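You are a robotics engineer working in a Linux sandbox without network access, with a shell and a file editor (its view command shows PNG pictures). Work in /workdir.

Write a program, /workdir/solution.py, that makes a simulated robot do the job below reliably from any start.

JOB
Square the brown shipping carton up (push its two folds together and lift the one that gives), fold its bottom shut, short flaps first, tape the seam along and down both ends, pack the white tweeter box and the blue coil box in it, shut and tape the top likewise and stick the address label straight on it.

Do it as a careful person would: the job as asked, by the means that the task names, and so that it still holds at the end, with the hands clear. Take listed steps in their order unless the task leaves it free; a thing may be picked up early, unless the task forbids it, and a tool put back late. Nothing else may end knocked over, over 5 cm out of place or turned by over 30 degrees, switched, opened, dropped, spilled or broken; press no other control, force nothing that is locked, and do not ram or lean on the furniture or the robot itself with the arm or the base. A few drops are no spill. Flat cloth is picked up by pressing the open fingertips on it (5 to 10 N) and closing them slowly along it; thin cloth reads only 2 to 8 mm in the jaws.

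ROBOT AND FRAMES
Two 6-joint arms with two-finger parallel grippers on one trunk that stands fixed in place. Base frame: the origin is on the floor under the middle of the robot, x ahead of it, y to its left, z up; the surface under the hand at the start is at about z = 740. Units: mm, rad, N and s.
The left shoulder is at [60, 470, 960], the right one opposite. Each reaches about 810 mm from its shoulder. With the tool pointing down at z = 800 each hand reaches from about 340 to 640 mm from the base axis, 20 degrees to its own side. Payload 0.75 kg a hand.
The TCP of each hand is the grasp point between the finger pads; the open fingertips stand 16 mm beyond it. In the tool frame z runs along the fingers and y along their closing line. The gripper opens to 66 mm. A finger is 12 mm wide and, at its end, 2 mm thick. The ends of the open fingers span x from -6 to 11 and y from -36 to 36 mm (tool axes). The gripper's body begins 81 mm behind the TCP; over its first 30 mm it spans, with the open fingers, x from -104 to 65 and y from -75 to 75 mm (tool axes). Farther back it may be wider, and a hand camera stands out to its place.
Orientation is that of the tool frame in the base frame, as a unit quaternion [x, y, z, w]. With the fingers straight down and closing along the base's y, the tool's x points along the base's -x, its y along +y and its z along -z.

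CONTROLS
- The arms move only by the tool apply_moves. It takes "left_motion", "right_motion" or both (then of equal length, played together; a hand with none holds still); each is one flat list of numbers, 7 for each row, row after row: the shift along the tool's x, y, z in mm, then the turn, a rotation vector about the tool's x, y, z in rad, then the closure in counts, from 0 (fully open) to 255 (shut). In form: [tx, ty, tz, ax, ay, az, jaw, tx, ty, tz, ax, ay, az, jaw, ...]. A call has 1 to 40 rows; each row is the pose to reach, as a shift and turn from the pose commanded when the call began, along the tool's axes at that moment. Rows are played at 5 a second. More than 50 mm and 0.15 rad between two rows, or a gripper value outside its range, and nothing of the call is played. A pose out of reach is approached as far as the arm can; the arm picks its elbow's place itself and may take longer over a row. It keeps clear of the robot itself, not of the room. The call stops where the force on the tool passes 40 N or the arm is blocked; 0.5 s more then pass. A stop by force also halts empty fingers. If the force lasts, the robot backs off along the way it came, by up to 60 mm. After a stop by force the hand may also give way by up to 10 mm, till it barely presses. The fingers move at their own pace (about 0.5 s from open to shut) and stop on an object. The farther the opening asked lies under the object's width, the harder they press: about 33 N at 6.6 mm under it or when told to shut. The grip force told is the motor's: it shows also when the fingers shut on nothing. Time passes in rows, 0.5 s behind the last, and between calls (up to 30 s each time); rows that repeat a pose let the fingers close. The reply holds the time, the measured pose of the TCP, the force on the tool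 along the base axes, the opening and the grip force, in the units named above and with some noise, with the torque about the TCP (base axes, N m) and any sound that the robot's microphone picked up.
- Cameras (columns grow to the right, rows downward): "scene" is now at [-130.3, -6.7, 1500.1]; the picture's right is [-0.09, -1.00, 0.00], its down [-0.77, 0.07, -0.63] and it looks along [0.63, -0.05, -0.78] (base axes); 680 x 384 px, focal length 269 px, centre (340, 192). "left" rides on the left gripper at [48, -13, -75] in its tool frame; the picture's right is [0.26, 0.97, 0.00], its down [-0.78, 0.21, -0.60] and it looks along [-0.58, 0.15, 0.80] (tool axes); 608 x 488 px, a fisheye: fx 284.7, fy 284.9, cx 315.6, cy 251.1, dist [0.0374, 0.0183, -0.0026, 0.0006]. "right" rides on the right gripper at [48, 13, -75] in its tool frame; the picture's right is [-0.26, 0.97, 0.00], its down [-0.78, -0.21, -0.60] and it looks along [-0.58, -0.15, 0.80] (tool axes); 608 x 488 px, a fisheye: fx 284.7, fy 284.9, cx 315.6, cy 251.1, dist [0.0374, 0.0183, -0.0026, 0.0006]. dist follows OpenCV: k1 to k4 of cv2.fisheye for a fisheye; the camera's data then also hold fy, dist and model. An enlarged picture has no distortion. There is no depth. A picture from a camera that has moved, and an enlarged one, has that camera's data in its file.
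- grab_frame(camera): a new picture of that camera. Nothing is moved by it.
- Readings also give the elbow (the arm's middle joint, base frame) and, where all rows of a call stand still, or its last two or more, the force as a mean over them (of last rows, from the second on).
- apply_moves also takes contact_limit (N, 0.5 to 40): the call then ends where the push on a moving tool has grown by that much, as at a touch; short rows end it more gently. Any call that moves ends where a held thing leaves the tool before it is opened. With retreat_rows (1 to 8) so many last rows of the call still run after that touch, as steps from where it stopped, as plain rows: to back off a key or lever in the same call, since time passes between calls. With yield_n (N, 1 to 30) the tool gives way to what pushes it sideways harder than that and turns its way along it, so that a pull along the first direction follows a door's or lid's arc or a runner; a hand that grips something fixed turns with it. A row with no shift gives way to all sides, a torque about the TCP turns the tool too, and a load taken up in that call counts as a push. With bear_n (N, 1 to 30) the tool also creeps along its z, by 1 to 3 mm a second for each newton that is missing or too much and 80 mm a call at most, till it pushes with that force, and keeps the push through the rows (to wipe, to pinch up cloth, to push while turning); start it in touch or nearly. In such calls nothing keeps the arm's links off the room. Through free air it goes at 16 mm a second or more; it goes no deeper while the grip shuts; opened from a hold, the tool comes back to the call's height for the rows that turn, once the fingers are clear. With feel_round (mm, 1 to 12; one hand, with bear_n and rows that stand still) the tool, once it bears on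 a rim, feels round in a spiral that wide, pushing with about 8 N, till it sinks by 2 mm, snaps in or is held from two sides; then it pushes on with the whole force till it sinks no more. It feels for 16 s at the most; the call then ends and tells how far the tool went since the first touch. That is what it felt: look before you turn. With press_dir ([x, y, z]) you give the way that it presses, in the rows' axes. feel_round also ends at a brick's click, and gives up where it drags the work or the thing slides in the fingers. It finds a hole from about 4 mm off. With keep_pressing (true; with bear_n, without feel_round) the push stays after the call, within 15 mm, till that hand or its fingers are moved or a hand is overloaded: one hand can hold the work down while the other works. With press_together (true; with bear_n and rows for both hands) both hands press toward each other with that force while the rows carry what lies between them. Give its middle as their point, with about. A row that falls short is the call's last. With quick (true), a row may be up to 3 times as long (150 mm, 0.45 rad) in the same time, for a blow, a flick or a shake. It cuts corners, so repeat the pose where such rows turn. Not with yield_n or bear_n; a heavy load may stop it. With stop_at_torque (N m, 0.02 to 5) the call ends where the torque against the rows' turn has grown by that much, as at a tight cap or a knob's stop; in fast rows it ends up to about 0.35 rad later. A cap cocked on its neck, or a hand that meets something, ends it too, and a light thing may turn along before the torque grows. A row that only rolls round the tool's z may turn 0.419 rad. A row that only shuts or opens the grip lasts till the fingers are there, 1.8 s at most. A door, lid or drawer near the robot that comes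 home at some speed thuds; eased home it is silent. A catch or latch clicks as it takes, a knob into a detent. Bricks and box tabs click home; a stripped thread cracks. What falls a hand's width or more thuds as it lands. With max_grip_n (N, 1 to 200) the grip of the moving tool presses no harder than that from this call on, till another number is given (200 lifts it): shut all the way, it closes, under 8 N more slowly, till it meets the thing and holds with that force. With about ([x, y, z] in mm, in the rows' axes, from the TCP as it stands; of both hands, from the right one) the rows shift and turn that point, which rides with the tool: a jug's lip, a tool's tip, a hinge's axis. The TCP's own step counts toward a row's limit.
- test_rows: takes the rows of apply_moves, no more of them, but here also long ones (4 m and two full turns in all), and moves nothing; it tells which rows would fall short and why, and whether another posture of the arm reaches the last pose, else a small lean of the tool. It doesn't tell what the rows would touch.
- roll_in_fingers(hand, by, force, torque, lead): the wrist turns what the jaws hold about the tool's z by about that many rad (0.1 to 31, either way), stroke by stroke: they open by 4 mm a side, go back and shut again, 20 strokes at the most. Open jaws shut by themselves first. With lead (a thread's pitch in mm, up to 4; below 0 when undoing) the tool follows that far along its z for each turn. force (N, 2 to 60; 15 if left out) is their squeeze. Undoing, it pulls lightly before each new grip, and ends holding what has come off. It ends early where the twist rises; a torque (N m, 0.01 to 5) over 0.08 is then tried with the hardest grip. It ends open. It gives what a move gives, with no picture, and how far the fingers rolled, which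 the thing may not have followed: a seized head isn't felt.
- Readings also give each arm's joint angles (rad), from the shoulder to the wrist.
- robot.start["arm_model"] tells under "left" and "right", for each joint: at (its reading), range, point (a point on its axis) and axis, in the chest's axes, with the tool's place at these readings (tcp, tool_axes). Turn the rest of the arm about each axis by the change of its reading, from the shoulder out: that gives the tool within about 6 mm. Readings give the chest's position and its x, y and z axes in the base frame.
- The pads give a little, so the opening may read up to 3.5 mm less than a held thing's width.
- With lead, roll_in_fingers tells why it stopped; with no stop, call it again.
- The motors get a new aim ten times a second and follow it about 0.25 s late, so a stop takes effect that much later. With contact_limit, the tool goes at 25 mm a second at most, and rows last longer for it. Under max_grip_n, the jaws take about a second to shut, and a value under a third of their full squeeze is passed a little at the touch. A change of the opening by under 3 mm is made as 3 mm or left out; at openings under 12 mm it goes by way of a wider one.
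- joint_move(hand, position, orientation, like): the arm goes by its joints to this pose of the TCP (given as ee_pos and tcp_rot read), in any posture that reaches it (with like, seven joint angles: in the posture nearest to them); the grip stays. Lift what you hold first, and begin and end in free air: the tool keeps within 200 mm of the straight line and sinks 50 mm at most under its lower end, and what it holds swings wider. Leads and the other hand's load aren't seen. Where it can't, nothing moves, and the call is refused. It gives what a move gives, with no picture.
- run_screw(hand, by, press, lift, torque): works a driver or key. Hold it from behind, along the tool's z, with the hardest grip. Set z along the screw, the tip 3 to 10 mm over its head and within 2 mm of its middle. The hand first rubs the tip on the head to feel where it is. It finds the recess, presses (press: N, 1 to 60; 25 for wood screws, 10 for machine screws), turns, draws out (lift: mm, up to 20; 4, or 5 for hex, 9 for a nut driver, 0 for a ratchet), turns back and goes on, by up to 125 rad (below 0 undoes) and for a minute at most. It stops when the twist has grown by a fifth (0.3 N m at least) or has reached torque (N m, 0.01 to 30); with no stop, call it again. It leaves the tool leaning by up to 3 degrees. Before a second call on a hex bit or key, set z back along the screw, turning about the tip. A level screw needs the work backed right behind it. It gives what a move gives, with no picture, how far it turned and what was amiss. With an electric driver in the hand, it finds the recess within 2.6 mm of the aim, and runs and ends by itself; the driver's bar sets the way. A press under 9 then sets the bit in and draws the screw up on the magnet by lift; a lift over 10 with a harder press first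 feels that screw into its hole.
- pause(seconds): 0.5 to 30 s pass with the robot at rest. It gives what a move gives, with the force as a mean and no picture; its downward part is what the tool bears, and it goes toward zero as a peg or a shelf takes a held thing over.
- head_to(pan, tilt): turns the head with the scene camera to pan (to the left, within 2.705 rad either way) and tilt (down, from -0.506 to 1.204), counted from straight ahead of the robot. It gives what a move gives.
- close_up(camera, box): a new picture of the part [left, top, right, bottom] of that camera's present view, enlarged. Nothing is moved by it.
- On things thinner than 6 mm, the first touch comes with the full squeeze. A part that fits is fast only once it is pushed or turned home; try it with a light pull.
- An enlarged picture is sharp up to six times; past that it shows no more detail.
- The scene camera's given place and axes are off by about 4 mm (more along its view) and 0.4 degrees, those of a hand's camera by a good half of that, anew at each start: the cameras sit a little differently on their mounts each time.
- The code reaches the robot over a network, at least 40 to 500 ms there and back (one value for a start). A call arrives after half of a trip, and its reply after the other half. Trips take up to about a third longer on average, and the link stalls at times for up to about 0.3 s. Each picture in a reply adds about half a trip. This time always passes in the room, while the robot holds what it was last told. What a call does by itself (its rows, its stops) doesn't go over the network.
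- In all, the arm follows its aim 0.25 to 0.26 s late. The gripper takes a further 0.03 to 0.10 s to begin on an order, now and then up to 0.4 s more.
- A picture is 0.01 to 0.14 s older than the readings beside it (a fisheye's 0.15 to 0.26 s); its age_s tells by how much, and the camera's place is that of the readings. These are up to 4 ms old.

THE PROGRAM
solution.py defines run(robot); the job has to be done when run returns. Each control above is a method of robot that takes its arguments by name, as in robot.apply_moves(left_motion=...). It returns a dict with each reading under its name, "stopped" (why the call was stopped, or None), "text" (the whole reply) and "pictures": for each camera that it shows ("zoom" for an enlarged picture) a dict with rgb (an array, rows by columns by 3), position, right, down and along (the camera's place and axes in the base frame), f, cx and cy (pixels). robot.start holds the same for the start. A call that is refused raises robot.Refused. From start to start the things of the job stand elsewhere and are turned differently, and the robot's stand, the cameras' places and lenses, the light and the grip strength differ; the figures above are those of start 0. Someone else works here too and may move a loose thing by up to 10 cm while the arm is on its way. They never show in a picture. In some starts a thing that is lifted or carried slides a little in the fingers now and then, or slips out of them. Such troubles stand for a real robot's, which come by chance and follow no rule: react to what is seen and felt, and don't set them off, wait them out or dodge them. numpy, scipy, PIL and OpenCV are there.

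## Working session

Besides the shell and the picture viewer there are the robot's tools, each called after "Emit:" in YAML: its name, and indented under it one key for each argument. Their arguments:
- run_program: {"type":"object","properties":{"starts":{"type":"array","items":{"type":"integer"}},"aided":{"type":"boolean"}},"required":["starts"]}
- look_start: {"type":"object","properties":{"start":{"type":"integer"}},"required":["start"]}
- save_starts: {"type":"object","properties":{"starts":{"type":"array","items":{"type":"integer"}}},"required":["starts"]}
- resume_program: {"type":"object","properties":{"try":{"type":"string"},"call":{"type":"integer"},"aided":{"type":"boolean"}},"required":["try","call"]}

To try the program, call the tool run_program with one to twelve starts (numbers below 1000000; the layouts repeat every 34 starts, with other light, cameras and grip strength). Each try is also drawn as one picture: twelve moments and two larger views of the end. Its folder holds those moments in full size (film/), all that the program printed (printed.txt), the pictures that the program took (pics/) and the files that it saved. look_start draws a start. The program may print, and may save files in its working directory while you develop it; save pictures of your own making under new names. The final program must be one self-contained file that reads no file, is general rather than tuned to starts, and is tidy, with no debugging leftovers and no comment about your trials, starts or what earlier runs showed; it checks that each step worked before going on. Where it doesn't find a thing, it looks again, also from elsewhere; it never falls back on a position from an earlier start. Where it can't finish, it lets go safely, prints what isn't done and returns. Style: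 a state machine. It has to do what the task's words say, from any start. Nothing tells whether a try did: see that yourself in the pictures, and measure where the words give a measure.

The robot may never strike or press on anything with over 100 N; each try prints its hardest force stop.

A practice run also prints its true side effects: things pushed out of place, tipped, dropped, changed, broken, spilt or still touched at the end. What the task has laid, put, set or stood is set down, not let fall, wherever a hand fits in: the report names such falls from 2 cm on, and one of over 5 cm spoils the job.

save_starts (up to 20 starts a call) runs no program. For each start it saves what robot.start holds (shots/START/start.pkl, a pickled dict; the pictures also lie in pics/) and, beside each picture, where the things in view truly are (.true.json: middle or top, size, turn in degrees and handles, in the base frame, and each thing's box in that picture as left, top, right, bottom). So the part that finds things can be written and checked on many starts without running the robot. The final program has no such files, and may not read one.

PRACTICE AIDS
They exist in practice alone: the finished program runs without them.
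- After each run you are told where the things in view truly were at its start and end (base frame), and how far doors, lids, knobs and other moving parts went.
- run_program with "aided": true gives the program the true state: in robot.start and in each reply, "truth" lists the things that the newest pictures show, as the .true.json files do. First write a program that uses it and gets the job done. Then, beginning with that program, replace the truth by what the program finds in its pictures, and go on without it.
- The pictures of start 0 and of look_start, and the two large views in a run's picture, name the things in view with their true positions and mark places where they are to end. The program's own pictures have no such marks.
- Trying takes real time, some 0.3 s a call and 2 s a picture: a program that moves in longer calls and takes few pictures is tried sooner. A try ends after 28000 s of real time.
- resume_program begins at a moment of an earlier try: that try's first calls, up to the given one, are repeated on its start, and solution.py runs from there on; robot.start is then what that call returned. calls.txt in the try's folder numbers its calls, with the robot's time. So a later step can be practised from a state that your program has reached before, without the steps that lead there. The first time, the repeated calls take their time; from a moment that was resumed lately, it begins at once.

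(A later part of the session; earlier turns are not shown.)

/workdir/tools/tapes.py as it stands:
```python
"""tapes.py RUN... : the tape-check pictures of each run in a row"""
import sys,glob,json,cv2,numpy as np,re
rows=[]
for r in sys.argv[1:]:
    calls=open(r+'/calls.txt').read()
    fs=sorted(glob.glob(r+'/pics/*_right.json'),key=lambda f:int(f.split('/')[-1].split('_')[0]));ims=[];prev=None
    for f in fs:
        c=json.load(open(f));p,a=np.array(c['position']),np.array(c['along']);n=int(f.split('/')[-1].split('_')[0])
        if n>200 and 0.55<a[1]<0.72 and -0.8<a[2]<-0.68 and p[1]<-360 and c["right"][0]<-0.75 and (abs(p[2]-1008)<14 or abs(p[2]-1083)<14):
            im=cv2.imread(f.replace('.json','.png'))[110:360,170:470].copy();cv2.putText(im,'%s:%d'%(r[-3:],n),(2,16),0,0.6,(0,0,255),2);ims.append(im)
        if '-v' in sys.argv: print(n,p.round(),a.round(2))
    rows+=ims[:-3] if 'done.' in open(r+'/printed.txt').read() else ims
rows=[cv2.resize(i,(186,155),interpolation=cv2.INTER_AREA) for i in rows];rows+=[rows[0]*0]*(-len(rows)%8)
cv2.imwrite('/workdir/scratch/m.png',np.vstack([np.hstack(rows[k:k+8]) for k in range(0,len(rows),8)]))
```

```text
truly, at the start (base frame, mm): white tweeter box middle [402.0, 69.0, 769.0], turned 178.0 degrees; brown shipping carton inside top [418.0, -305.0, 818.0], turned -92.0 degrees; blue coil box middle [312.0, 69.0, 765.0], turned -178.0 degrees; address label middle [507.0, -16.0, 815.0], turned -91.0 degrees; brown shipping carton back bottom flap middle [369.0, -454.0, 751.0], turned to 0.0 degrees (shut 90.0, open 0.0); brown shipping carton back wall middle [458.0, -457.0, 751.0], turned to 178.0 degrees (shut 90.0, open 0.0); brown shipping carton front bottom flap middle [374.0, -304.0, 742.0], turned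 to 0.0 degrees (shut 90.0, open 0.0); brown shipping carton left bottom flap middle [379.0, -269.0, 748.0], turned to 0.0 degrees (shut 90.0, open 0.0); orange parts tray middle [357.0, 69.0, 746.0], turned -180.0 degrees; brown shipping carton left wall middle [464.0, -272.0, 748.0], turned to 2.0 degrees (shut 90.0, open 0.0); brown shipping carton back top flap middle [547.0, -459.0, 751.0], turned to 0.0 degrees (shut 90.0, open 0.0); brown shipping carton front top flap middle [552.0, -310.0, 742.0], turned to 0.0 degrees (shut 90.0, open 0.0); brown shipping carton left top flap middle [549.0, -274.0, 748.0], turned to 0.0 degrees (shut 90.0, open 0.0); label feeder middle [533.0, -16.0, 777.0], turned -91.0 degrees; red tape gun middle [430.0, -702.0, 769.0], turned 5.0 degrees; carton leaflet middle [764.0, -317.0, 873.0], turned -80.0 degrees
truly, at the end (base frame, mm): brown shipping carton middle [391.0, -199.0, 792.0], turned -92.0 degrees; address label middle [290.0, -198.0, 845.0], turned 178.0 degrees; red tape gun middle [424.0, -705.0, 769.0], turned 5.0 degrees; orange parts tray middle [355.0, 63.0, 746.0], turned -179.0 degrees; brown shipping carton left wall middle [318.0, -85.0, 792.0], turned to 89.8 degrees (shut 90.0, open 0.0); brown shipping carton left top flap middle [317.0, -123.0, 839.0], turned to 89.8 degrees (shut 90.0, open 0.0); lid middle [-130.0, -730.0, 973.0], turned 90.0 degrees
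truly, parts that move: brown shipping carton back bottom flap turns from 90 (shut) to 0 (open) degrees: 0 at the start, -23.1 to 90.3 on the way, 90 at the end; brown shipping carton back wall turns from 90 (shut) to 0 (open) degrees: 178 at the start, 45 to 178 on the way, 90.2 at the end; brown shipping carton front bottom flap turns from 90 (shut) to 0 (open) degrees: 0 at the start, 0 to 90.3 on the way, 90 at the end; brown shipping carton left bottom flap turns from 90 (shut) to 0 (open) degrees: 0 at the start, 0 to 159.3 on the way, 89.7 at the end; brown shipping carton left wall turns from 90 (shut) to 0 (open) degrees: 2 at the start, 2 to 135 on the way, 89.8 at the end; brown shipping carton back top flap turns from 90 (shut) to 0 (open) degrees: 0 at the start, -17.8 to 90.3 on the way, 90.1 at the end; brown shipping carton front top flap turns from 90 (shut) to 0 (open) degrees: 0 at the start, -1.8 to 90.4 on the way, 90 at the end; brown shipping carton left top flap turns from 90 (shut) to 0 (open) degrees: 0 at the start, 0 to 154.4 on the way, 89.8 at the end
survey 0 | make_room 61 | lay_out 64 | push_open 111 | raise_fold 146 | overbend 148 | stand_up 168 | fold_short 195 | fold_long 211 | hold_flaps 228 | take_gun 252 | tape 265 | check_tape 290 | hold_flaps 293 | take_gun 376 | tape 389 | check_tape 414 | lay_over 417 | stand_up2 442 | pack2 472 | pack2 513 | fold_short2 531 | fold_long2 567 | hold_flaps2 587 | take_gun2 613 | tape2 625 | check_tape2 650 | hold_flaps2 653 | take_gun2 733 | tape2 746 | check_tape2 771 | take_label2 774 | lay_label2 814 | press_label2 842 | tidy_up2 875 | The job is done.
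calls 895

start 306: the program ran to its end; ended at 2171 s after 955 calls; force stops 0; side effects: none; picture: runs/150_start306/film.png
truly, at the start (base frame, mm): brown shipping carton middle [392.0, -290.0, 742.0], turned -74.0 degrees; white tweeter box middle [376.0, -77.0, 769.0], turned 86.0 degrees; brown shipping carton inside top [350.0, -303.0, 818.0], turned -74.0 degrees; blue coil box middle [380.0, 13.0, 765.0], turned 90.0 degrees; address label middle [518.0, 11.0, 815.0], turned -98.0 degrees; orange parts tray middle [378.0, -32.0, 746.0], turned 88.0 degrees; brown shipping carton left bottom flap middle [301.0, -280.0, 748.0], turned to 0.0 degrees (shut 90.0, open 0.0); brown shipping carton front bottom flap middle [307.0, -315.0, 742.0], turned to 0.0 degrees (shut 90.0, open 0.0); brown shipping carton left wall middle [383.0, -257.0, 748.0], turned to 2.0 degrees (shut 90.0, open 0.0); brown shipping carton back bottom flap middle [348.0, -459.0, 751.0], turned to 0.0 degrees (shut 90.0, open 0.0); label feeder middle [544.0, 8.0, 777.0], turned -98.0 degrees; brown shipping carton back wall middle [434.0, -434.0, 751.0], turned to 178.0 degrees (shut 90.0, open 0.0); brown shipping carton left top flap middle [464.0, -233.0, 748.0], turned to 0.0 degrees (shut 90.0, open 0.0); brown shipping carton front top flap middle [478.0, -266.0, 742.0], turned to 0.0 degrees (shut 90.0, open 0.0); brown shipping carton back top flap middle [519.0, -410.0, 751.0], turned to 0.0 degrees (shut 90.0, open 0.0); red tape gun middle [435.0, -660.0, 769.0], turned 0.0 degrees
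truly, at the end (base frame, mm): brown shipping carton middle [436.0, -244.0, 792.0], turned -95.0 degrees; address label middle [335.0, -240.0, 845.0], turned 175.0 degrees; red tape gun middle [434.0, -658.0, 769.0], turned 0.0 degrees; orange parts tray middle [376.0, -32.0, 746.0], turned 87.0 degrees; lid middle [-130.0, -730.0, 973.0], turned 90.0 degrees
truly, parts that move: brown shipping carton left bottom flap turns from 90 (shut) to 0 (open) degrees: 0 at the start, 0 to 157.7 on the way, 89.7 at the end; brown shipping carton front bottom flap turns from 90 (shut) to 0 (open) degrees: 0 at the start, 0 to 90.3 on the way, 90 at the end; brown shipping carton left wall turns from 90 (shut) to 0 (open) degrees: 2 at the start, 2 to 135 on the way, 88.8 at the end; brown shipping carton back bottom flap turns from 90 (shut) to 0 (open) degrees: 0 at the start, -30.9 to 90.3 on the way, 90 at the end; brown shipping carton back wall turns from 90 (shut) to 0 (open) degrees: 178 at the start, 45 to 178 on the way, 91.2 at the end; brown shipping carton left top flap turns from 90 (shut) to 0 (open) degrees: 0 at the start, 0 to 158.1 on the way, 90 at the end; brown shipping carton front top flap turns from 90 (shut) to 0 (open) degrees: 0 at the start, -2.8 to 90.3 on the way, 90.2 at the end; brown shipping carton back top flap turns from 90 (shut) to 0 (open) degrees: 0 at the start, -31.8 to 90.3 on the way, 90.3 at the end
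survey 0 | make_room 61 | lay_out 84 | push_open 99 | raise_fold 134 | overbend 136 | stand_up 158 | fold_short 185 | fold_long 201 | hold_flaps 220 | take_gun 245 | tape 258 | check_tape 283 | hold_flaps 286 | take_gun 361 | tape 374 | check_tape 399 | lay_over 402 | stand_up2 428 | pack2 458 | pack2 496 | pack: the blue box has slipped
pack2 518 | pack: the right hand is held up on its way
pack2 534 | pack: the right hand is held up on its way
pack2 550 | pack: the right hand is held up on its way
pack2 566 | pack: the right hand is held up on its way
pack2 582 | pack: the right hand is held up on its way
pack2 598 | fold_short2 617 | fold_long2 675 | hold_flaps2 695 | take_gun2 721 | tape2 734 | check_tape2 759 | hold_flaps2 762 | take_gun2 836 | tape2 849 | check_tape2 874 | take_label2 877 | lay_label2 890 | press_label2 912 | tidy_up2 941 | The job is done.
calls 955

start 307: the program ran to its end; ended at 2197 s after 899 calls; force stops 0; side effects: none; picture: runs/150_start307/film.png
truly, at the start (base frame, mm): brown shipping carton middle [382.0, -320.0, 742.0], turned 16.0 degrees; white tweeter box middle [317.0, 2.0, 769.0], turned -77.0 degrees; brown shipping carton inside top [394.0, -363.0, 818.0], turned 16.0 degrees; blue coil box middle [341.0, -84.0, 765.0], turned -73.0 degrees; address label middle [487.0, 66.0, 815.0], turned -92.0 degrees; orange parts tray middle [329.0, -41.0, 746.0], turned -75.0 degrees; label feeder middle [513.0, 65.0, 777.0], turned -92.0 degrees; brown shipping carton left bottom flap middle [371.0, -411.0, 748.0], turned to 0.0 degrees (shut 90.0, open 0.0); brown shipping carton left wall middle [348.0, -329.0, 748.0], turned to 2.0 degrees (shut 90.0, open 0.0); brown shipping carton front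 bottom flap middle [406.0, -405.0, 742.0], turned to 0.0 degrees (shut 90.0, open 0.0); brown shipping carton left top flap middle [325.0, -248.0, 748.0], turned to 0.0 degrees (shut 90.0, open 0.0); brown shipping carton front top flap middle [357.0, -234.0, 742.0], turned to 0.0 degrees (shut 90.0, open 0.0); brown shipping carton back top flap middle [502.0, -193.0, 751.0], turned to 0.0 degrees (shut 90.0, open 0.0); brown shipping carton back bottom flap middle [550.0, -364.0, 751.0], turned to 0.0 degrees (shut 90.0, open 0.0); brown shipping carton back wall middle [526.0, -279.0, 751.0], turned to 178.0 degrees (shut 90.0, open 0.0); red tape gun middle [479.0, -657.0, 769.0], turned 0.0 degrees
truly, at the end (base frame, mm): brown shipping carton middle [448.0, -243.0, 792.0], turned -83.0 degrees; address label middle [348.0, -255.0, 845.0], turned -174.0 degrees; red tape gun middle [477.0, -656.0, 769.0], turned 0.0 degrees; orange parts tray middle [330.0, -41.0, 746.0], turned -77.0 degrees; label feeder middle [513.0, 65.0, 777.0], turned -92.0 degrees; lid middle [-130.0, -730.0, 973.0], turned 90.0 degrees
truly, parts that move: brown shipping carton left bottom flap turns from 90 (shut) to 0 (open) degrees: 0 at the start, 0 to 156.8 on the way, 89.7 at the end; brown shipping carton left wall turns from 90 (shut) to 0 (open) degrees: 2 at the start, 2 to 135 on the way, 89.4 at the end; brown shipping carton front bottom flap turns from 90 (shut) to 0 (open) degrees: 0 at the start, 0 to 90.4 on the way, 90 at the end; brown shipping carton left top flap turns from 90 (shut) to 0 (open) degrees: 0 at the start, 0 to 159 on the way, 90 at the end; brown shipping carton front top flap turns from 90 (shut) to 0 (open) degrees: 0 at the start, -2.5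 to 90.4 on the way, 90 at the end; brown shipping carton back top flap turns from 90 (shut) to 0 (open) degrees: 0 at the start, -30.5 to 90.3 on the way, 90.3 at the end; brown shipping carton back bottom flap turns from 90 (shut) to 0 (open) degrees: 0 at the start, -30.5 to 90.3 on the way, 90 at the end; brown shipping carton back wall turns from 90 (shut) to 0 (open) degrees: 178 at the start, 45 to 178 on the way, 90.6 at the end
survey 0 | make_room 68 | lay_out 90 | push_open 154 | raise_fold 187 | overbend 189 | stand_up 212 | fold_short 235 | fold_long 251 | hold_flaps 267 | take_gun 292 | tape 305 | check_tape 331 | hold_flaps 334 | take_gun 414 | tape 427 | check_tape 452 | lay_over 455 | stand_up2 480 | pack2 509 | pack2 547 | fold_short2 562 | fold_long2 618 | hold_flaps2 638 | take_gun2 661 | tape2 672 | check_tape2 697 | hold_flaps2 700 | take_gun2 777 | tape2 790 | check_tape2 815 | take_label2 818 | lay_label2 830 | press_label2 857 | tidy_up2 884 | The job is done.
calls 899

start 308: the program ran to its end; ended at 2196 s after 971 calls; force stops 0; side effects: none; picture: runs/150_start308/film.png
truly, at the start (base frame, mm): white tweeter box middle [444.0, 1.0, 769.0], turned 75.0 degrees; brown shipping carton inside top [434.0, -293.0, 818.0], turned -83.0 degrees; blue coil box middle [465.0, 89.0, 765.0], turned 79.0 degrees; address label middle [606.0, -26.0, 815.0], turned -103.0 degrees; brown shipping carton left bottom flap middle [390.0, -263.0, 748.0], turned to 0.0 degrees (shut 90.0, open 0.0); brown shipping carton front bottom flap middle [390.0, -299.0, 742.0], turned to 0.0 degrees (shut 90.0, open 0.0); orange parts tray middle [454.0, 45.0, 746.0], turned 77.0 degrees; brown shipping carton left wall middle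 [474.0, -253.0, 748.0], turned to 2.0 degrees (shut 90.0, open 0.0); brown shipping carton back bottom flap middle [409.0, -448.0, 751.0], turned to 0.0 degrees (shut 90.0, open 0.0); brown shipping carton left top flap middle [558.0, -242.0, 748.0], turned to 0.0 degrees (shut 90.0, open 0.0); brown shipping carton front top flap middle [567.0, -277.0, 742.0], turned to 0.0 degrees (shut 90.0, open 0.0); brown shipping carton back wall middle [497.0, -436.0, 751.0], turned to 178.0 degrees (shut 90.0, open 0.0); brown shipping carton back top flap middle [585.0, -425.0, 751.0], turned to 0.0 degrees (shut 90.0, open 0.0); label feeder middle [632.0, -32.0, 777.0], turned -103.0 degrees
truly, at the end (base frame, mm): brown shipping carton middle [452.0, -174.0, 792.0], turned -92.0 degrees; address label middle [351.0, -173.0, 845.0], turned 178.0 degrees; lid middle [-30.0, -730.0, 973.0], turned 90.0 degrees; spray can middle [-30.0, -730.0, 889.0], turned 90.0 degrees; red tape gun middle [518.0, -627.0, 769.0], turned -12.0 degrees; brown shipping carton left wall middle [379.0, -61.0, 792.0], turned to 88.6 degrees (shut 90.0, open 0.0); brown shipping carton left top flap middle [378.0, -99.0, 839.0], turned to 90.0 degrees (shut 90.0, open 0.0); orange parts tray middle [454.0, 45.0, 746.0], turned 78.0 degrees; glue bottle middle [-30.0, -930.0, 887.0], turned -180.0 degrees
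truly, parts that move: brown shipping carton left bottom flap turns from 90 (shut) to 0 (open) degrees: 0 at the start, 0 to 156.8 on the way, 89.7 at the end; brown shipping carton front bottom flap turns from 90 (shut) to 0 (open) degrees: 0 at the start, 0 to 90.3 on the way, 90 at the end; brown shipping carton left wall turns from 90 (shut) to 0 (open) degrees: 2 at the start, 2 to 135 on the way, 88.6 at the end; brown shipping carton back bottom flap turns from 90 (shut) to 0 (open) degrees: 0 at the start, -31.8 to 90.3 on the way, 90 at the end; brown shipping carton left top flap turns from 90 (shut) to 0 (open) degrees: 0 at the start, -0.5 to 158.5 on the way, 90 at the end; brown shipping carton front top flap turns from 90 (shut) to 0 (open) degrees: 0 at the start, -6.6 to 90.3 on the way, 90.1 at the end; brown shipping carton back wall turns from 90 (shut) to 0 (open) degrees: 178 at the start, 45 to 178 on the way, 91.4 at the end; brown shipping carton back top flap turns from 90 (shut) to 0 (open) degrees: 0 at the start, -31.1 to 90.3 on the way, 90.3 at the end
survey 0 | make_room 62 | lay_out 85 | push_open 101 | raise_fold 134 | overbend 136 | stand_up 160 | fold_short 186 | fold_long 202 | hold_flaps 220 | take_gun 243 | tape 256 | check_tape 281 | hold_flaps 284 | take_gun 367 | tape 378 | check_tape 403 | lay_over 406 | stand_up2 431 | pack2 458 | pack2 493 | fold_short2 534 | fold_long2 593 | hold_flaps2 611 | take_gun2 635 | tape2 648 | check_tape2 673 | check_tape: the tape does not cover the seam and the end
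hold_flaps2 680 | take_gun2 695 | tape2 708 | check_tape2 733 | hold_flaps2 736 | take_gun2 834 | tape2 847 | check_tape2 872 | take_label2 875 | lay_label2 915 | press_label2 937 | tidy_up2 957 | The job is done.
calls 971

start 309: the program ran to its end; ended at 2141 s after 1018 calls; force stops 0; side effects: ship tray was pushed out of place; ship gun is still touched; picture: runs/150_start309/film.png
truly, at the start (base frame, mm): brown shipping carton middle [409.0, -287.0, 742.0], turned -69.0 degrees; white tweeter box middle [334.0, 41.0, 769.0], turned -103.0 degrees; brown shipping carton inside top [367.0, -303.0, 818.0], turned -69.0 degrees; blue coil box middle [317.0, -48.0, 765.0], turned -99.0 degrees; address label middle [473.0, 86.0, 815.0], turned -89.0 degrees; orange parts tray middle [326.0, -3.0, 746.0], turned -101.0 degrees; brown shipping carton back wall middle [464.0, -427.0, 751.0], turned to 178.0 degrees (shut 90.0, open 0.0); brown shipping carton back bottom flap middle [381.0, -459.0, 751.0], turned to 0.0 degrees (shut 90.0, open 0.0); brown shipping carton front bottom flap middle [326.0, -319.0, 742.0], turned to 0.0 degrees (shut 90.0, open 0.0); brown shipping carton left wall middle [396.0, -254.0, 748.0], turned to 2.0 degrees (shut 90.0, open 0.0); brown shipping carton back top flap middle [546.0, -394.0, 751.0], turned to 0.0 degrees (shut 90.0, open 0.0); brown shipping carton left bottom flap middle [317.0, -285.0, 748.0], turned to 0.0 degrees (shut 90.0, open 0.0); label feeder middle [499.0, 86.0, 777.0], turned -89.0 degrees; brown shipping carton front top flap middle [492.0, -255.0, 742.0], turned to 0.0 degrees (shut 90.0, open 0.0); brown shipping carton left top flap middle [475.0, -223.0, 748.0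], turned to 0.0 degrees (shut 90.0, open 0.0); red tape gun middle [399.0, -646.0, 769.0], turned 6.0 degrees
truly, at the end (base frame, mm): brown shipping carton middle [276.0, -187.0, 792.0], turned 87.0 degrees; address label middle [473.0, 86.0, 815.0], turned -89.0 degrees; red tape gun middle [213.0, -599.0, 760.0], turned -24.0 degrees; orange parts tray middle [306.0, 117.0, 746.0], turned -101.0 degrees; label feeder middle [499.0, 86.0, 777.0], turned -89.0 degrees; lid middle [-130.0, -730.0, 973.0], turned 90.0 degrees; brown shipping carton right wall middle [359.0, -80.0, 792.0], turned to 90.2 degrees (shut 90.0, open 0.0); brown shipping carton right top flap middle [357.0, -118.0, 839.0], turned to 90.1 degrees (shut 90.0, open 0.0)
truly, parts that move: brown shipping carton back wall turns from 90 (shut) to 0 (open) degrees: 178 at the start, 45 to 178 on the way, 89.8 at the end; brown shipping carton back bottom flap turns from 90 (shut) to 0 (open) degrees: 0 at the start, -36.4 to 90.3 on the way, 90 at the end; brown shipping carton front bottom flap turns from 90 (shut) to 0 (open) degrees: 0 at the start, 0 to 90.3 on the way, 90 at the end; brown shipping carton left wall turns from 90 (shut) to 0 (open) degrees: 2 at the start, 2 to 135 on the way, 90.2 at the end; brown shipping carton back top flap turns from 90 (shut) to 0 (open) degrees: 0 at the start, -32.7 to 90.3 on the way, 90.3 at the end; brown shipping carton left bottom flap turns from 90 (shut) to 0 (open) degrees: 0 at the start, 0 to 159.9 on the way, 89.7 at the end; brown shipping carton front top flap turns from 90 (shut) to 0 (open) degrees: 0 at the start, -2.8 to 90.3 on the way, 90.3 at the end; brown shipping carton left top flap turns from 90 (shut) to 0 (open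) degrees: 0 at the start, 0 to 163.7 on the way, 90.1 at the end
survey 0 | make_room 61 | lay_out 85 | push_open 99 | raise_fold 132 | overbend 134 | stand_up 155 | fold_short 183 | fold_long 217 | hold_flaps 236 | take_gun 256 | tape 269 | check_tape 294 | hold_flaps 297 | take_gun 376 | tape 389 | check_tape 414 | lay_over 417 | stand_up2 442 | pack2 472 | pack: the white box has slipped
pack2 514 | pack2 534 | fold_short2 552 | fold_long2 609 | hold_flaps2 627 | take_gun2 649 | tape2 662 | tape: the right hand has lost what it held
find_gun2 689 | find_gun: the tape gun cannot be found
find_gun2 731 | find_gun: the tape gun cannot be found
find_gun2 773 | find_gun: the tape gun cannot be found
find_gun2 815 | find_gun: the tape gun cannot be found
find_gun2 857 | find_gun: the tape gun cannot be found
find_gun2 899 | find_gun: the tape gun cannot be found
find_gun2 941 | fetch_gun2 981 | shove_gun2 981 | shove_gun: the tape gun cannot be found
calls 1018

start 310: the program ran to its end; ended at 2350 s after 1026 calls; force stops 8, the hardest at 48 N; side effects: ship tray was pushed out of place; picture: runs/150_start310/film.png
truly, at the start (base frame, mm): brown shipping carton middle [342.0, -371.0, 742.0], turned -65.0 degrees; white tweeter box middle [304.0, -81.0, 769.0], turned 77.0 degrees; brown shipping carton inside top [301.0, -390.0, 818.0], turned -65.0 degrees; blue coil box middle [322.0, 7.0, 765.0], turned 81.0 degrees; address label middle [461.0, -99.0, 815.0], turned -80.0 degrees; orange parts tray middle [313.0, -37.0, 746.0], turned 79.0 degrees; label feeder middle [487.0, -94.0, 777.0], turned -80.0 degrees; brown shipping carton left bottom flap middle [250.0, -376.0, 748.0], turned to 0.0 degrees (shut 90.0, open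 0.0); brown shipping carton left wall middle [327.0, -340.0, 748.0], turned to 2.0 degrees (shut 90.0, open 0.0); brown shipping carton front bottom flap middle [261.0, -409.0, 742.0], turned to 0.0 degrees (shut 90.0, open 0.0); brown shipping carton left top flap middle [403.0, -304.0, 748.0], turned to 0.0 degrees (shut 90.0, open 0.0); brown shipping carton front top flap middle [422.0, -334.0, 742.0], turned to 0.0 degrees (shut 90.0, open 0.0); brown shipping carton back bottom flap middle [325.0, -545.0, 751.0], turned to 0.0 degrees (shut 90.0, open 0.0); brown shipping carton back wall middle [405.0, -507.0, 751.0], turned to 178.0 degrees (shut 90.0, open 0.0); brown shipping carton back top flap middle [486.0, -469.0, 751.0], turned to 0.0 degrees (shut 90.0, open 0.0); red grille cloth middle [686.0, -43.0, 761.0], its own corners [[703.0, 46.0, 741.0], [767.0, -51.0, 741.0], [587.0, -97.0, 741.0], [618.0, -49.0, 777.0]], 23% lying open
truly, at the end (base frame, mm): brown shipping carton middle [176.0, -268.0, 793.0], turned 90.0 degrees; white tweeter box middle [272.0, -262.0, 768.0], turned 90.0 degrees; blue coil box middle [272.0, -260.0, 812.0], turned 90.0 degrees; address label middle [466.0, -97.0, 815.0], turned -81.0 degrees; red tape gun middle [343.0, -725.0, 769.0], turned 4.0 degrees; orange parts tray middle [313.0, 48.0, 746.0], turned 78.0 degrees; brown shipping carton left top flap middle [253.0, -354.0, 868.0], turned to 41.6 degrees (shut 90.0, open 0.0); brown shipping carton left wall middle [253.0, -380.0, 792.0], turned to 89.9 degrees (shut 90.0, open 0.0)
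truly, parts that move: brown shipping carton left bottom flap turns from 90 (shut) to 0 (open) degrees: 0 at the start, 0 to 156.8 on the way, 89.7 at the end; brown shipping carton left wall turns from 90 (shut) to 0 (open) degrees: 2 at the start, 2 to 135 on the way, 89.9 at the end; brown shipping carton front bottom flap turns from 90 (shut) to 0 (open) degrees: 0 at the start, 0 to 90.3 on the way, 89.9 at the end; brown shipping carton left top flap turns from 90 (shut) to 0 (open) degrees: 0 at the start, 0 to 77.1 on the way, 41.6 at the end; brown shipping carton front top flap turns from 90 (shut) to 0 (open) degrees: 0 at the start, -1.4 to 3.5 on the way, 1.3 at the end; brown shipping carton back bottom flap turns from 90 (shut) to 0 (open) degrees: 0 at the start, -30.7 to 90.3 on the way, 89.9 at the end; brown shipping carton back wall turns from 90 (shut) to 0 (open) degrees: 178 at the start, 45 to 178 on the way, 90.1 at the end; brown shipping carton back top flap turns from 90 (shut) to 0 (open) degrees: 0 at the start, -31.7 to 3.4 on the way, -3 at the end
survey 0 | make_room 61 | lay_out 84 | push_open 157 | raise_fold 195 | overbend 197 | stand_up 220 | fold_short 250 | fold_long 292 | hold_flaps 308 | take_gun 379 | take_gun: the right hand has lost what it held
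find_gun 397 | hold_flaps 405 | take_gun 454 | tape 466 | check_tape 492 | hold_flaps 495 | take_gun 625 | tape 638 | check_tape 663 | lay_over 666 | stand_up2 718 | pack2 746 | pack2 784 | fold_short2 802 | fold_short: stopped in row 17 (right hand): the force on the tool passed its limit at 48 N (the readings are from after the stop); the commanded pose is now the measured one
find_carton2 856 | fold_long2 863 | fold_long: stopped in row 16 (right hand): the force on the tool passed its limit at 40 N (the readings are from after the stop); the commanded pose is now the measured one
find_carton2 881 | fold_long2 888 | fold_long: stopped in row 16 (left hand): the force on the tool passed its limit at 40 N (the readings are from after the stop); the commanded pose is now the measured one
find_carton2 906 | fold_long2 913 | fold_long: stopped in row 16 (left hand): the force on the tool passed its limit at 40 N (the readings are from after the stop); the commanded pose is now the measured one
find_carton2 930 | fold_long2 937 | fold_long: stopped in row 16 (left hand): the force on the tool passed its limit at 40 N (the readings are from after the stop); the commanded pose is now the measured one
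find_carton2 954 | fold_long2 961 | fold_long: stopped in row 14 (right hand): the force on the tool passed its limit at 40 N (the readings are from after the stop); the commanded pose is now the measured one
find_carton2 978 | fold_long2 985 | fold_long: stopped in row 14 (right hand): the force on the tool passed its limit at 40 N (the readings are from after the stop); the commanded pose is now the measured one
find_carton2 1002 | fold_long2 1009 | fold_long: stopped in row 14 (right hand): the force on the tool passed its limit at 40 N (the readings are from after the stop); the commanded pose is now the measured one
calls 1026
```

```bash
cd /workdir; ls runs | tail -20; python3 tools/tapes.py runs/150_start299 runs/150_start303 runs/150_start308; grep -n -i "tape\|fail\|held up\|slip" runs/150_start299/printed.txt | head -30
```

```text
142_start298
143_start290
144_start290
145_start290
146_start290
147_start290
148_start290
149_start297
150_start299
150_start300
150_start301
150_start302
150_start303
150_start304
150_start305
150_start306
150_start307
150_start308
150_start309
150_start310
1:survey 0 | make_room 62 | lay_out 82 | push_open 112 | raise_fold 149 | overbend 151 | stand_up 174 | fold_short 201 | fold_long 216 | hold_flaps 234 | take_gun 257 | tape 270 | check_tape 295 | hold_flaps 298 | take_gun 378 | tape 391 | check_tape 416 | check_tape: the tape does not cover the seam and the end
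2:hold_flaps 423 | take_gun 437 | tape 448 | check_tape 473 | lay_over 476 | stand_up2 502 | pack2 532 | pack2 576 | fold_short2 594 | fold_long2 649 | hold_flaps2 667 | take_gun2 688 | tape2 701 | check_tape2 726 | hold_flaps2 729 | take_gun2 809 | tape2 822 | check_tape2 847 | check_tape: the tape does not cover the seam and the end
3:hold_flaps2 854 | take_gun2 869 | tape2 882 | check_tape2 907 | take_label2 910 | lay_label2 925 | press_label2 949 | tidy_up2 972 | The job is done.
```

View /workdir/scratch/m.png

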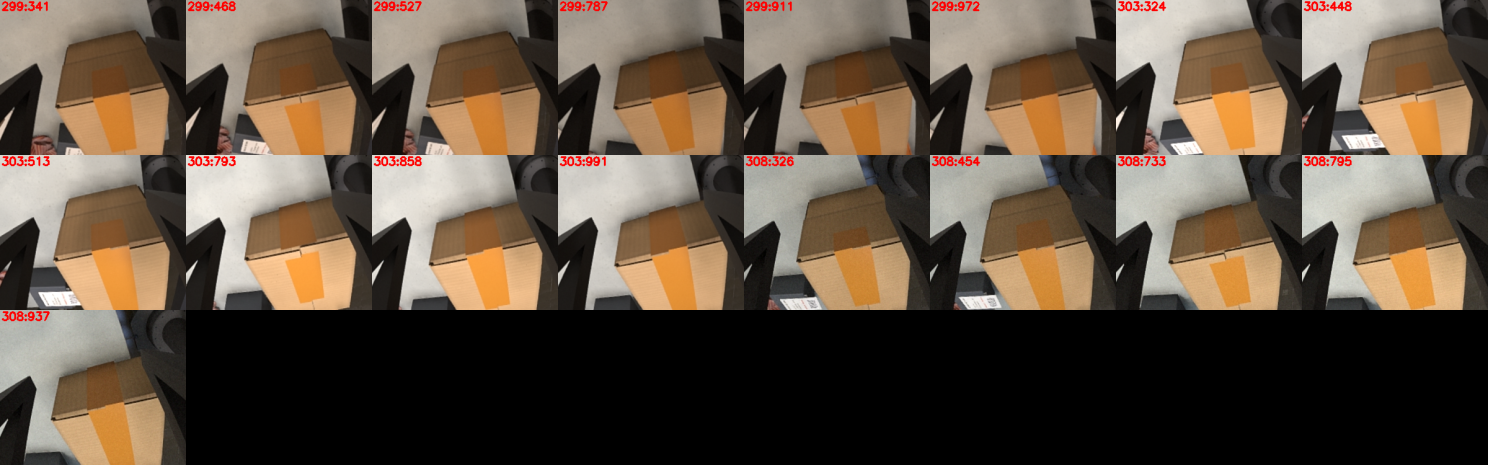

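```bash
cd /workdir; grep -n "ALONG_SEAM\|def " src/h_job.py | head -120; grep -n "ALONG_SEAM" -r src | head
```

```text
17:def arrived(room_at, here, goal, strokes):
26:    def __init__(self, robot):
39:    def run(self, state):
61:    def let_go(self):
88:    def carton(self):
92:    def unpacked(self):
95:    def lying(self, values):
98:    def standing(self, values, on_flaps, short=0, long=0):
101:    def reach_for(self, name, planner):
102:        def plan_for(values):
109:    def locate_tray(self):
118:    def slide_tray(self, goal):
146:    def squeeze(self, plan):
157:    def bring(self, room_at, spots, what):
174:    def bring_to_work(self):
177:    def check_shut(self, hand):
184:    def survey(self):
195:    def make_room(self):
199:    def lay_out(self):
218:    def flank(self, plan):
224:    def push_open(self):
243:    def take_fold(self):
252:    def raise_fold(self):
259:    def overbend(self):
277:    def find_carton(self):
293:    def stand_up(self):
313:    def fold_short(self):
326:    def fold_long(self):
338:    def hold_flaps(self):
352:    def take_gun(self):
361:    def grip_handle(self, plan):
367:    def raise_gun(self, plan, way_down):
373:    def lay_gun_down(self):
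380:    def tape(self):
385:            if stretch is ALONG_SEAM:       # pressed down, the gun gives, as it should; only its sideways drift is made up for
397:    def find_gun(self):
409:    def topple_gun(self):
422:    def fetch_gun(self):
426:        def ways(roll, swing):
439:    def shove_gun(self):
446:    def check_tape(self):
462:    def lay_over(self):
477:    def pack(self):
499:    def take_label(self):
519:    def lay_label(self):
541:    def find_label(self):
552:    def press_label(self):
567:    def dab(self, spot, along):
571:    def tidy_up(self):
577:def run(robot):
src/g_planner.py:7:ALONG_SEAM = [(20, -4, 22), (122, -9, 22), (132, 25, 45), (145, 0, 80)]
src/g_planner.py:8:ROLLER_WAY = ([(80, 60, 35), (-20, 45, 25)], [(-20, 30, 22)], [(-20, -3, 22), (8, -3, 22)], ALONG_SEAM, [(138, -13, 80)],
src/h_job.py:385:            if stretch is ALONG_SEAM:       # pressed down, the gun gives, as it should; only its sideways drift is made up for
```

```bash
cd /workdir; sed -n 1,200p src/h_job.py
```

```text
# ---------------------------------------------------------------- the job

STEPS = SQUARE, BOTTOM, PACK, TOP, STICK, TIDY = ('square the carton', 'shut the bottom', 'pack the boxes', 'shut the top',
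                                                  'stick the label on straight', 'put the tray back')
CREASE_HEIGHTS = 9, 7.5, 10.5       # a fold gives only if it is pushed at the crease between its two layers
FOLD_ARC = (20, 22), (28, 16), (36, 12), (45, 9), (55, 7), (65, 5), (76, 4), (86, 3)      # its angle, and the push in mm
TRIES, STROKES = 8, 13
# After trouble a state begins anew, or these earlier ones do.
FALLBACK = {**dict.fromkeys(('push_open', 'take_fold', 'raise_fold', 'overbend', 'stand_up', 'fold_short', 'fold_long', 'lay_over'),
                            'find_carton'),
            **dict.fromkeys(('take_gun', 'tape', 'topple_gun', 'fetch_gun', 'shove_gun'), 'find_gun'), 'check_tape': 'hold_flaps',
            **dict.fromkeys(('take_label', 'lay_label'), 'find_label')}


def arrived(room_at, here, goal, strokes):
    """Whether the carton has room enough here; the more strokes it has taken, the less will do."""
    return room_at(here) > (0 if strokes and apart(here, goal) < 15 else max(3 - strokes / 3, 0))


class Job:
    """The state machine. Each state does one step, checks it and returns the next state; after trouble the hands
    let go and the state begins anew, with a fresh look."""

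    def __init__(self, robot):
        self.rig = Rig(robot)
        self.scene = Scene(self.rig)
        self.planner = Planner(self.scene)
        self.things, self.arms = self.scene.things, self.rig.arms
        self.on_flaps = True            # the carton stands on its top flaps while its bottom is shut
        self.halves = 0                 # how many halves of the seam are taped
        self.stroked = False            # tape has been laid, but not looked at
        self.attempt = 0                # how often the present state has been tried before
        self.packed = []
        self.tray_home = self.gun_home = self.held_gun = self.way_down = self.pinch = self.aside = None
        self.done = set()

    def run(self, state):
        tries = collections.Counter()
        while state:
            step = state.__name__, self.on_flaps, self.halves, len(self.packed)
            self.attempt = tries[step]
            tries[step] += 1
            if self.attempt == TRIES:
                break
            try:
                state = state()
            except Exception as trouble:        # whatever went wrong, the hands let go safely
                print(f'{state.__name__}: {trouble}')
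                self.let_go()
                state = getattr(self, FALLBACK.get(state.__name__, state.__name__))
        with contextlib.suppress(Trouble):
            if TIDY not in self.done and self.tray_home is not None:
                self.tidy_up()
        with contextlib.suppress(Trouble):
            self.scene.park(*HANDS)
        left = [step for step in STEPS if step not in self.done]
        print(f'Not done: {", ".join(left)}.' if left else 'The job is done.')

    def let_go(self):
        """Sets down what the right hand holds; opens the fingers a little, draws the hands back and parks them."""
        right = self.arms[RIGHT]
        for attempt in range(5):
            with contextlib.suppress(Trouble):
                if right.holds and self.held_gun and attempt < 3:
                    self.rig.move({RIGHT: [right.pose._replace(gap=0) if attempt else drawn_back(right.pose)]})
                    self.lay_gun_down()
                elif right.holds:
                    self.rig.advance(RIGHT, -Z, 240, step=5)
                    self.rig.grip(RIGHT, min(right.gap + 25, OPEN))
                    self.rig.shift(RIGHT, Z * 60)
        self.held_gun, self.scene.free_hands = None, HANDS
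        things = [TABLE_TOP, *self.scene.solids()]
        near = {hand: arm.pose._replace(gap=min(arm.gap + 12, OPEN)) for hand, arm in self.arms.items()
                if clearance(hull(arm.pose), things) < 40}
        for poses in (near, {hand: drawn_back(pose) for hand, pose in near.items()}) if near else ():
            with contextlib.suppress(Trouble):
                self.rig.move({hand: [pose] for hand, pose in poses.items()}, max_grip_n=200)
        for hand in HANDS:
            with contextlib.suppress(Trouble):
                self.scene.park(hand)
                self.rig.take_over(hand)

    # ------------------------------------------------------------ what several states need

    @property
    def carton(self):
        return self.things[CARTON].values

    @property
    def unpacked(self):
        return [name for name in BOXES if name not in self.packed]

    def lying(self, values):
        return Thing(functools.partial(lying_carton, shut=BOTTOM in self.done), values, [10], 4)

    def standing(self, values, on_flaps, short=0, long=0):
        return Thing(functools.partial(standing_carton, on_flaps=on_flaps), [*values[:3], short, short, long, long, 90], [8, 8, 8, 8, 5])

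    def reach_for(self, name, planner):
        def plan_for(values):
            rating, plan = planner(values)
            check(rating > -1, f'the {name} is out of reach')
            return plan

        return self.scene.reach_for(name, plan_for)

    def locate_tray(self):
        """Finds the tray, and the boxes that it has taken along."""
        before = self.things[PARTS_TRAY].values
        values = self.scene.locate(PARTS_TRAY).values
        for name in self.unpacked:
            self.things[name].values = self.things[name].values + values - before
            self.scene.glance(name, SCENE, reach=30)
        return values

    def slide_tray(self, goal):
        """The left hand slides the tray, with what is in it, to the goal."""
        start = self.things[PARTS_TRAY].values
        if norm((goal - start)[:2]) < 12:
            return
        plan = self.reach_for(PARTS_TRAY, lambda values: self.planner.sliding(values, vec(*goal[:2], values[2])))
        self.rig.move(part(plan, 1, 2))
        self.rig.settle(LEFT)
        self.rig.move(part(plan, 2, 3), step=6)
        left = self.arms[LEFT]
        if left.tip[1] < self.scene.left - 25:
            check(self.rig.advance(LEFT, -Z, 22, lag=2.5, step=2), 'the fingertips do not find the table')
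        else:       # at the table's edge a push would tip the tray
            self.rig.shift(LEFT, Z * np.clip(TABLE + 5 - left.tip[2], -8, 0), step=3)
        for _ in range(4):      # if the outer finger catches on the table's edge, the hand rises a little
            if self.rig.grip(LEFT, 0, 15) < 11:
                break
            self.rig.shift(LEFT, Z * (2.5 + max(left.lag[2], 0)), plan[LEFT][2].gap)
        check(2 < left.gap < 11, "the tray's rim was missed")
        self.rig.carry(LEFT, [shifted(plan[LEFT][3], Z * (left.aim.place - plan[LEFT][2].place)[2])], step=8)
        self.rig.grip(LEFT, 17)
        self.rig.move(part(plan, 4))
        self.things[PARTS_TRAY].values = vec(*goal[:2], start[2])
        for name in self.unpacked:
            self.things[name].values = self.things[name].values + at(goal - start, 0)
        self.scene.park(LEFT)
        check(norm((self.locate_tray() - goal)[:2]) < 15, 'the tray did not come along')

    def squeeze(self, plan):
        """The left hand comes to its wall, and the right one presses the carton against it; gives the rest of the plan."""
        self.rig.move(part(plan, 1, 2))
        self.rig.settle(*HANDS)
        self.rig.move({LEFT: plan[LEFT][2:3]}, step=4)
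        gone = self.rig.advance(RIGHT, unit(plan[RIGHT][2].place - plan[RIGHT][1].place), 44, lag=7, against=LEFT)
        check(gone, 'the fingertips do not meet the carton')
        tips = {hand: np.array([pose.place + pose.axes @ TIP for pose in poses]) for hand, poses in plan.items()}
        ways = [unit(right - left) * (gone - 14) for left, right in zip(tips[LEFT], tips[RIGHT])]
        return {LEFT: plan[LEFT][3:], RIGHT: [shifted(pose, -way) for pose, way in zip(plan[RIGHT], ways)][3:]}

    def bring(self, room_at, spots, what):
        """Unless there is room where the carton stands, slides and turns it, stroke by stroke, to a spot with room."""
        carrying, goal = functools.partial(self.planner.carrying, on_flaps=self.on_flaps), None
        for strokes in range(STROKES):
            if arrived(room_at, self.scene.locate(CARTON).values[:3], goal, strokes):
                return
            if goal is None:
                if self.planner.free(body(WORK_SPOTS[0]), CARTON, FEEDER) < 12:
                    self.slide_tray(self.planner.tray_away(self.locate_tray()))
                goal = choose(spots, lambda spot: least(rating(spot) for rating in (self.planner.stands, room_at)), what)
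            end = self.planner.stroke(self.carton[:3], goal, TURNING_SPOTS, body, carrying)
            plan = self.squeeze(self.reach_for(CARTON, lambda values: carrying(values[:3], end)))
            self.rig.move(part(plan, 0, -1), step=8, angle=0.07)
            self.things[CARTON].values[:3] = end
            self.rig.move(part(plan, -1), step=20)
        raise Trouble('the carton does not come to its spot')

    def bring_to_work(self):
        self.bring(functools.partial(self.planner.work_room, on_flaps=self.on_flaps), WORK_SPOTS, 'fold and tape the carton')

    def check_shut(self, hand):
        """The long flaps are shut if the fingertips that press on them are at the height of the walls."""
        height = self.arms[hand].tip[2] - wall_middle(self.on_flaps) - LONG_HINGE
        check(-8 < height < 10, 'the long flaps do not lie shut')

    # ------------------------------------------------------------ states: squaring up

    def survey(self):
        for hand in HANDS:
            self.rig.take_over(hand)
        self.things.clear()
        self.scene.park(*HANDS)
        self.rig.turn_head(-0.35, 0.85)
        self.scene.survey()
        self.scene.calibrate()
        self.tray_home, self.gun_home = (self.scene.locate(name).values.copy() for name in (PARTS_TRAY, TAPE_GUN))
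        return self.make_room

    def make_room(self):
        self.slide_tray(self.planner.tray_away(self.locate_tray()))
        return self.lay_out

    def lay_out(self):
        """Slides the flat carton to where both hands reach its folds."""
```

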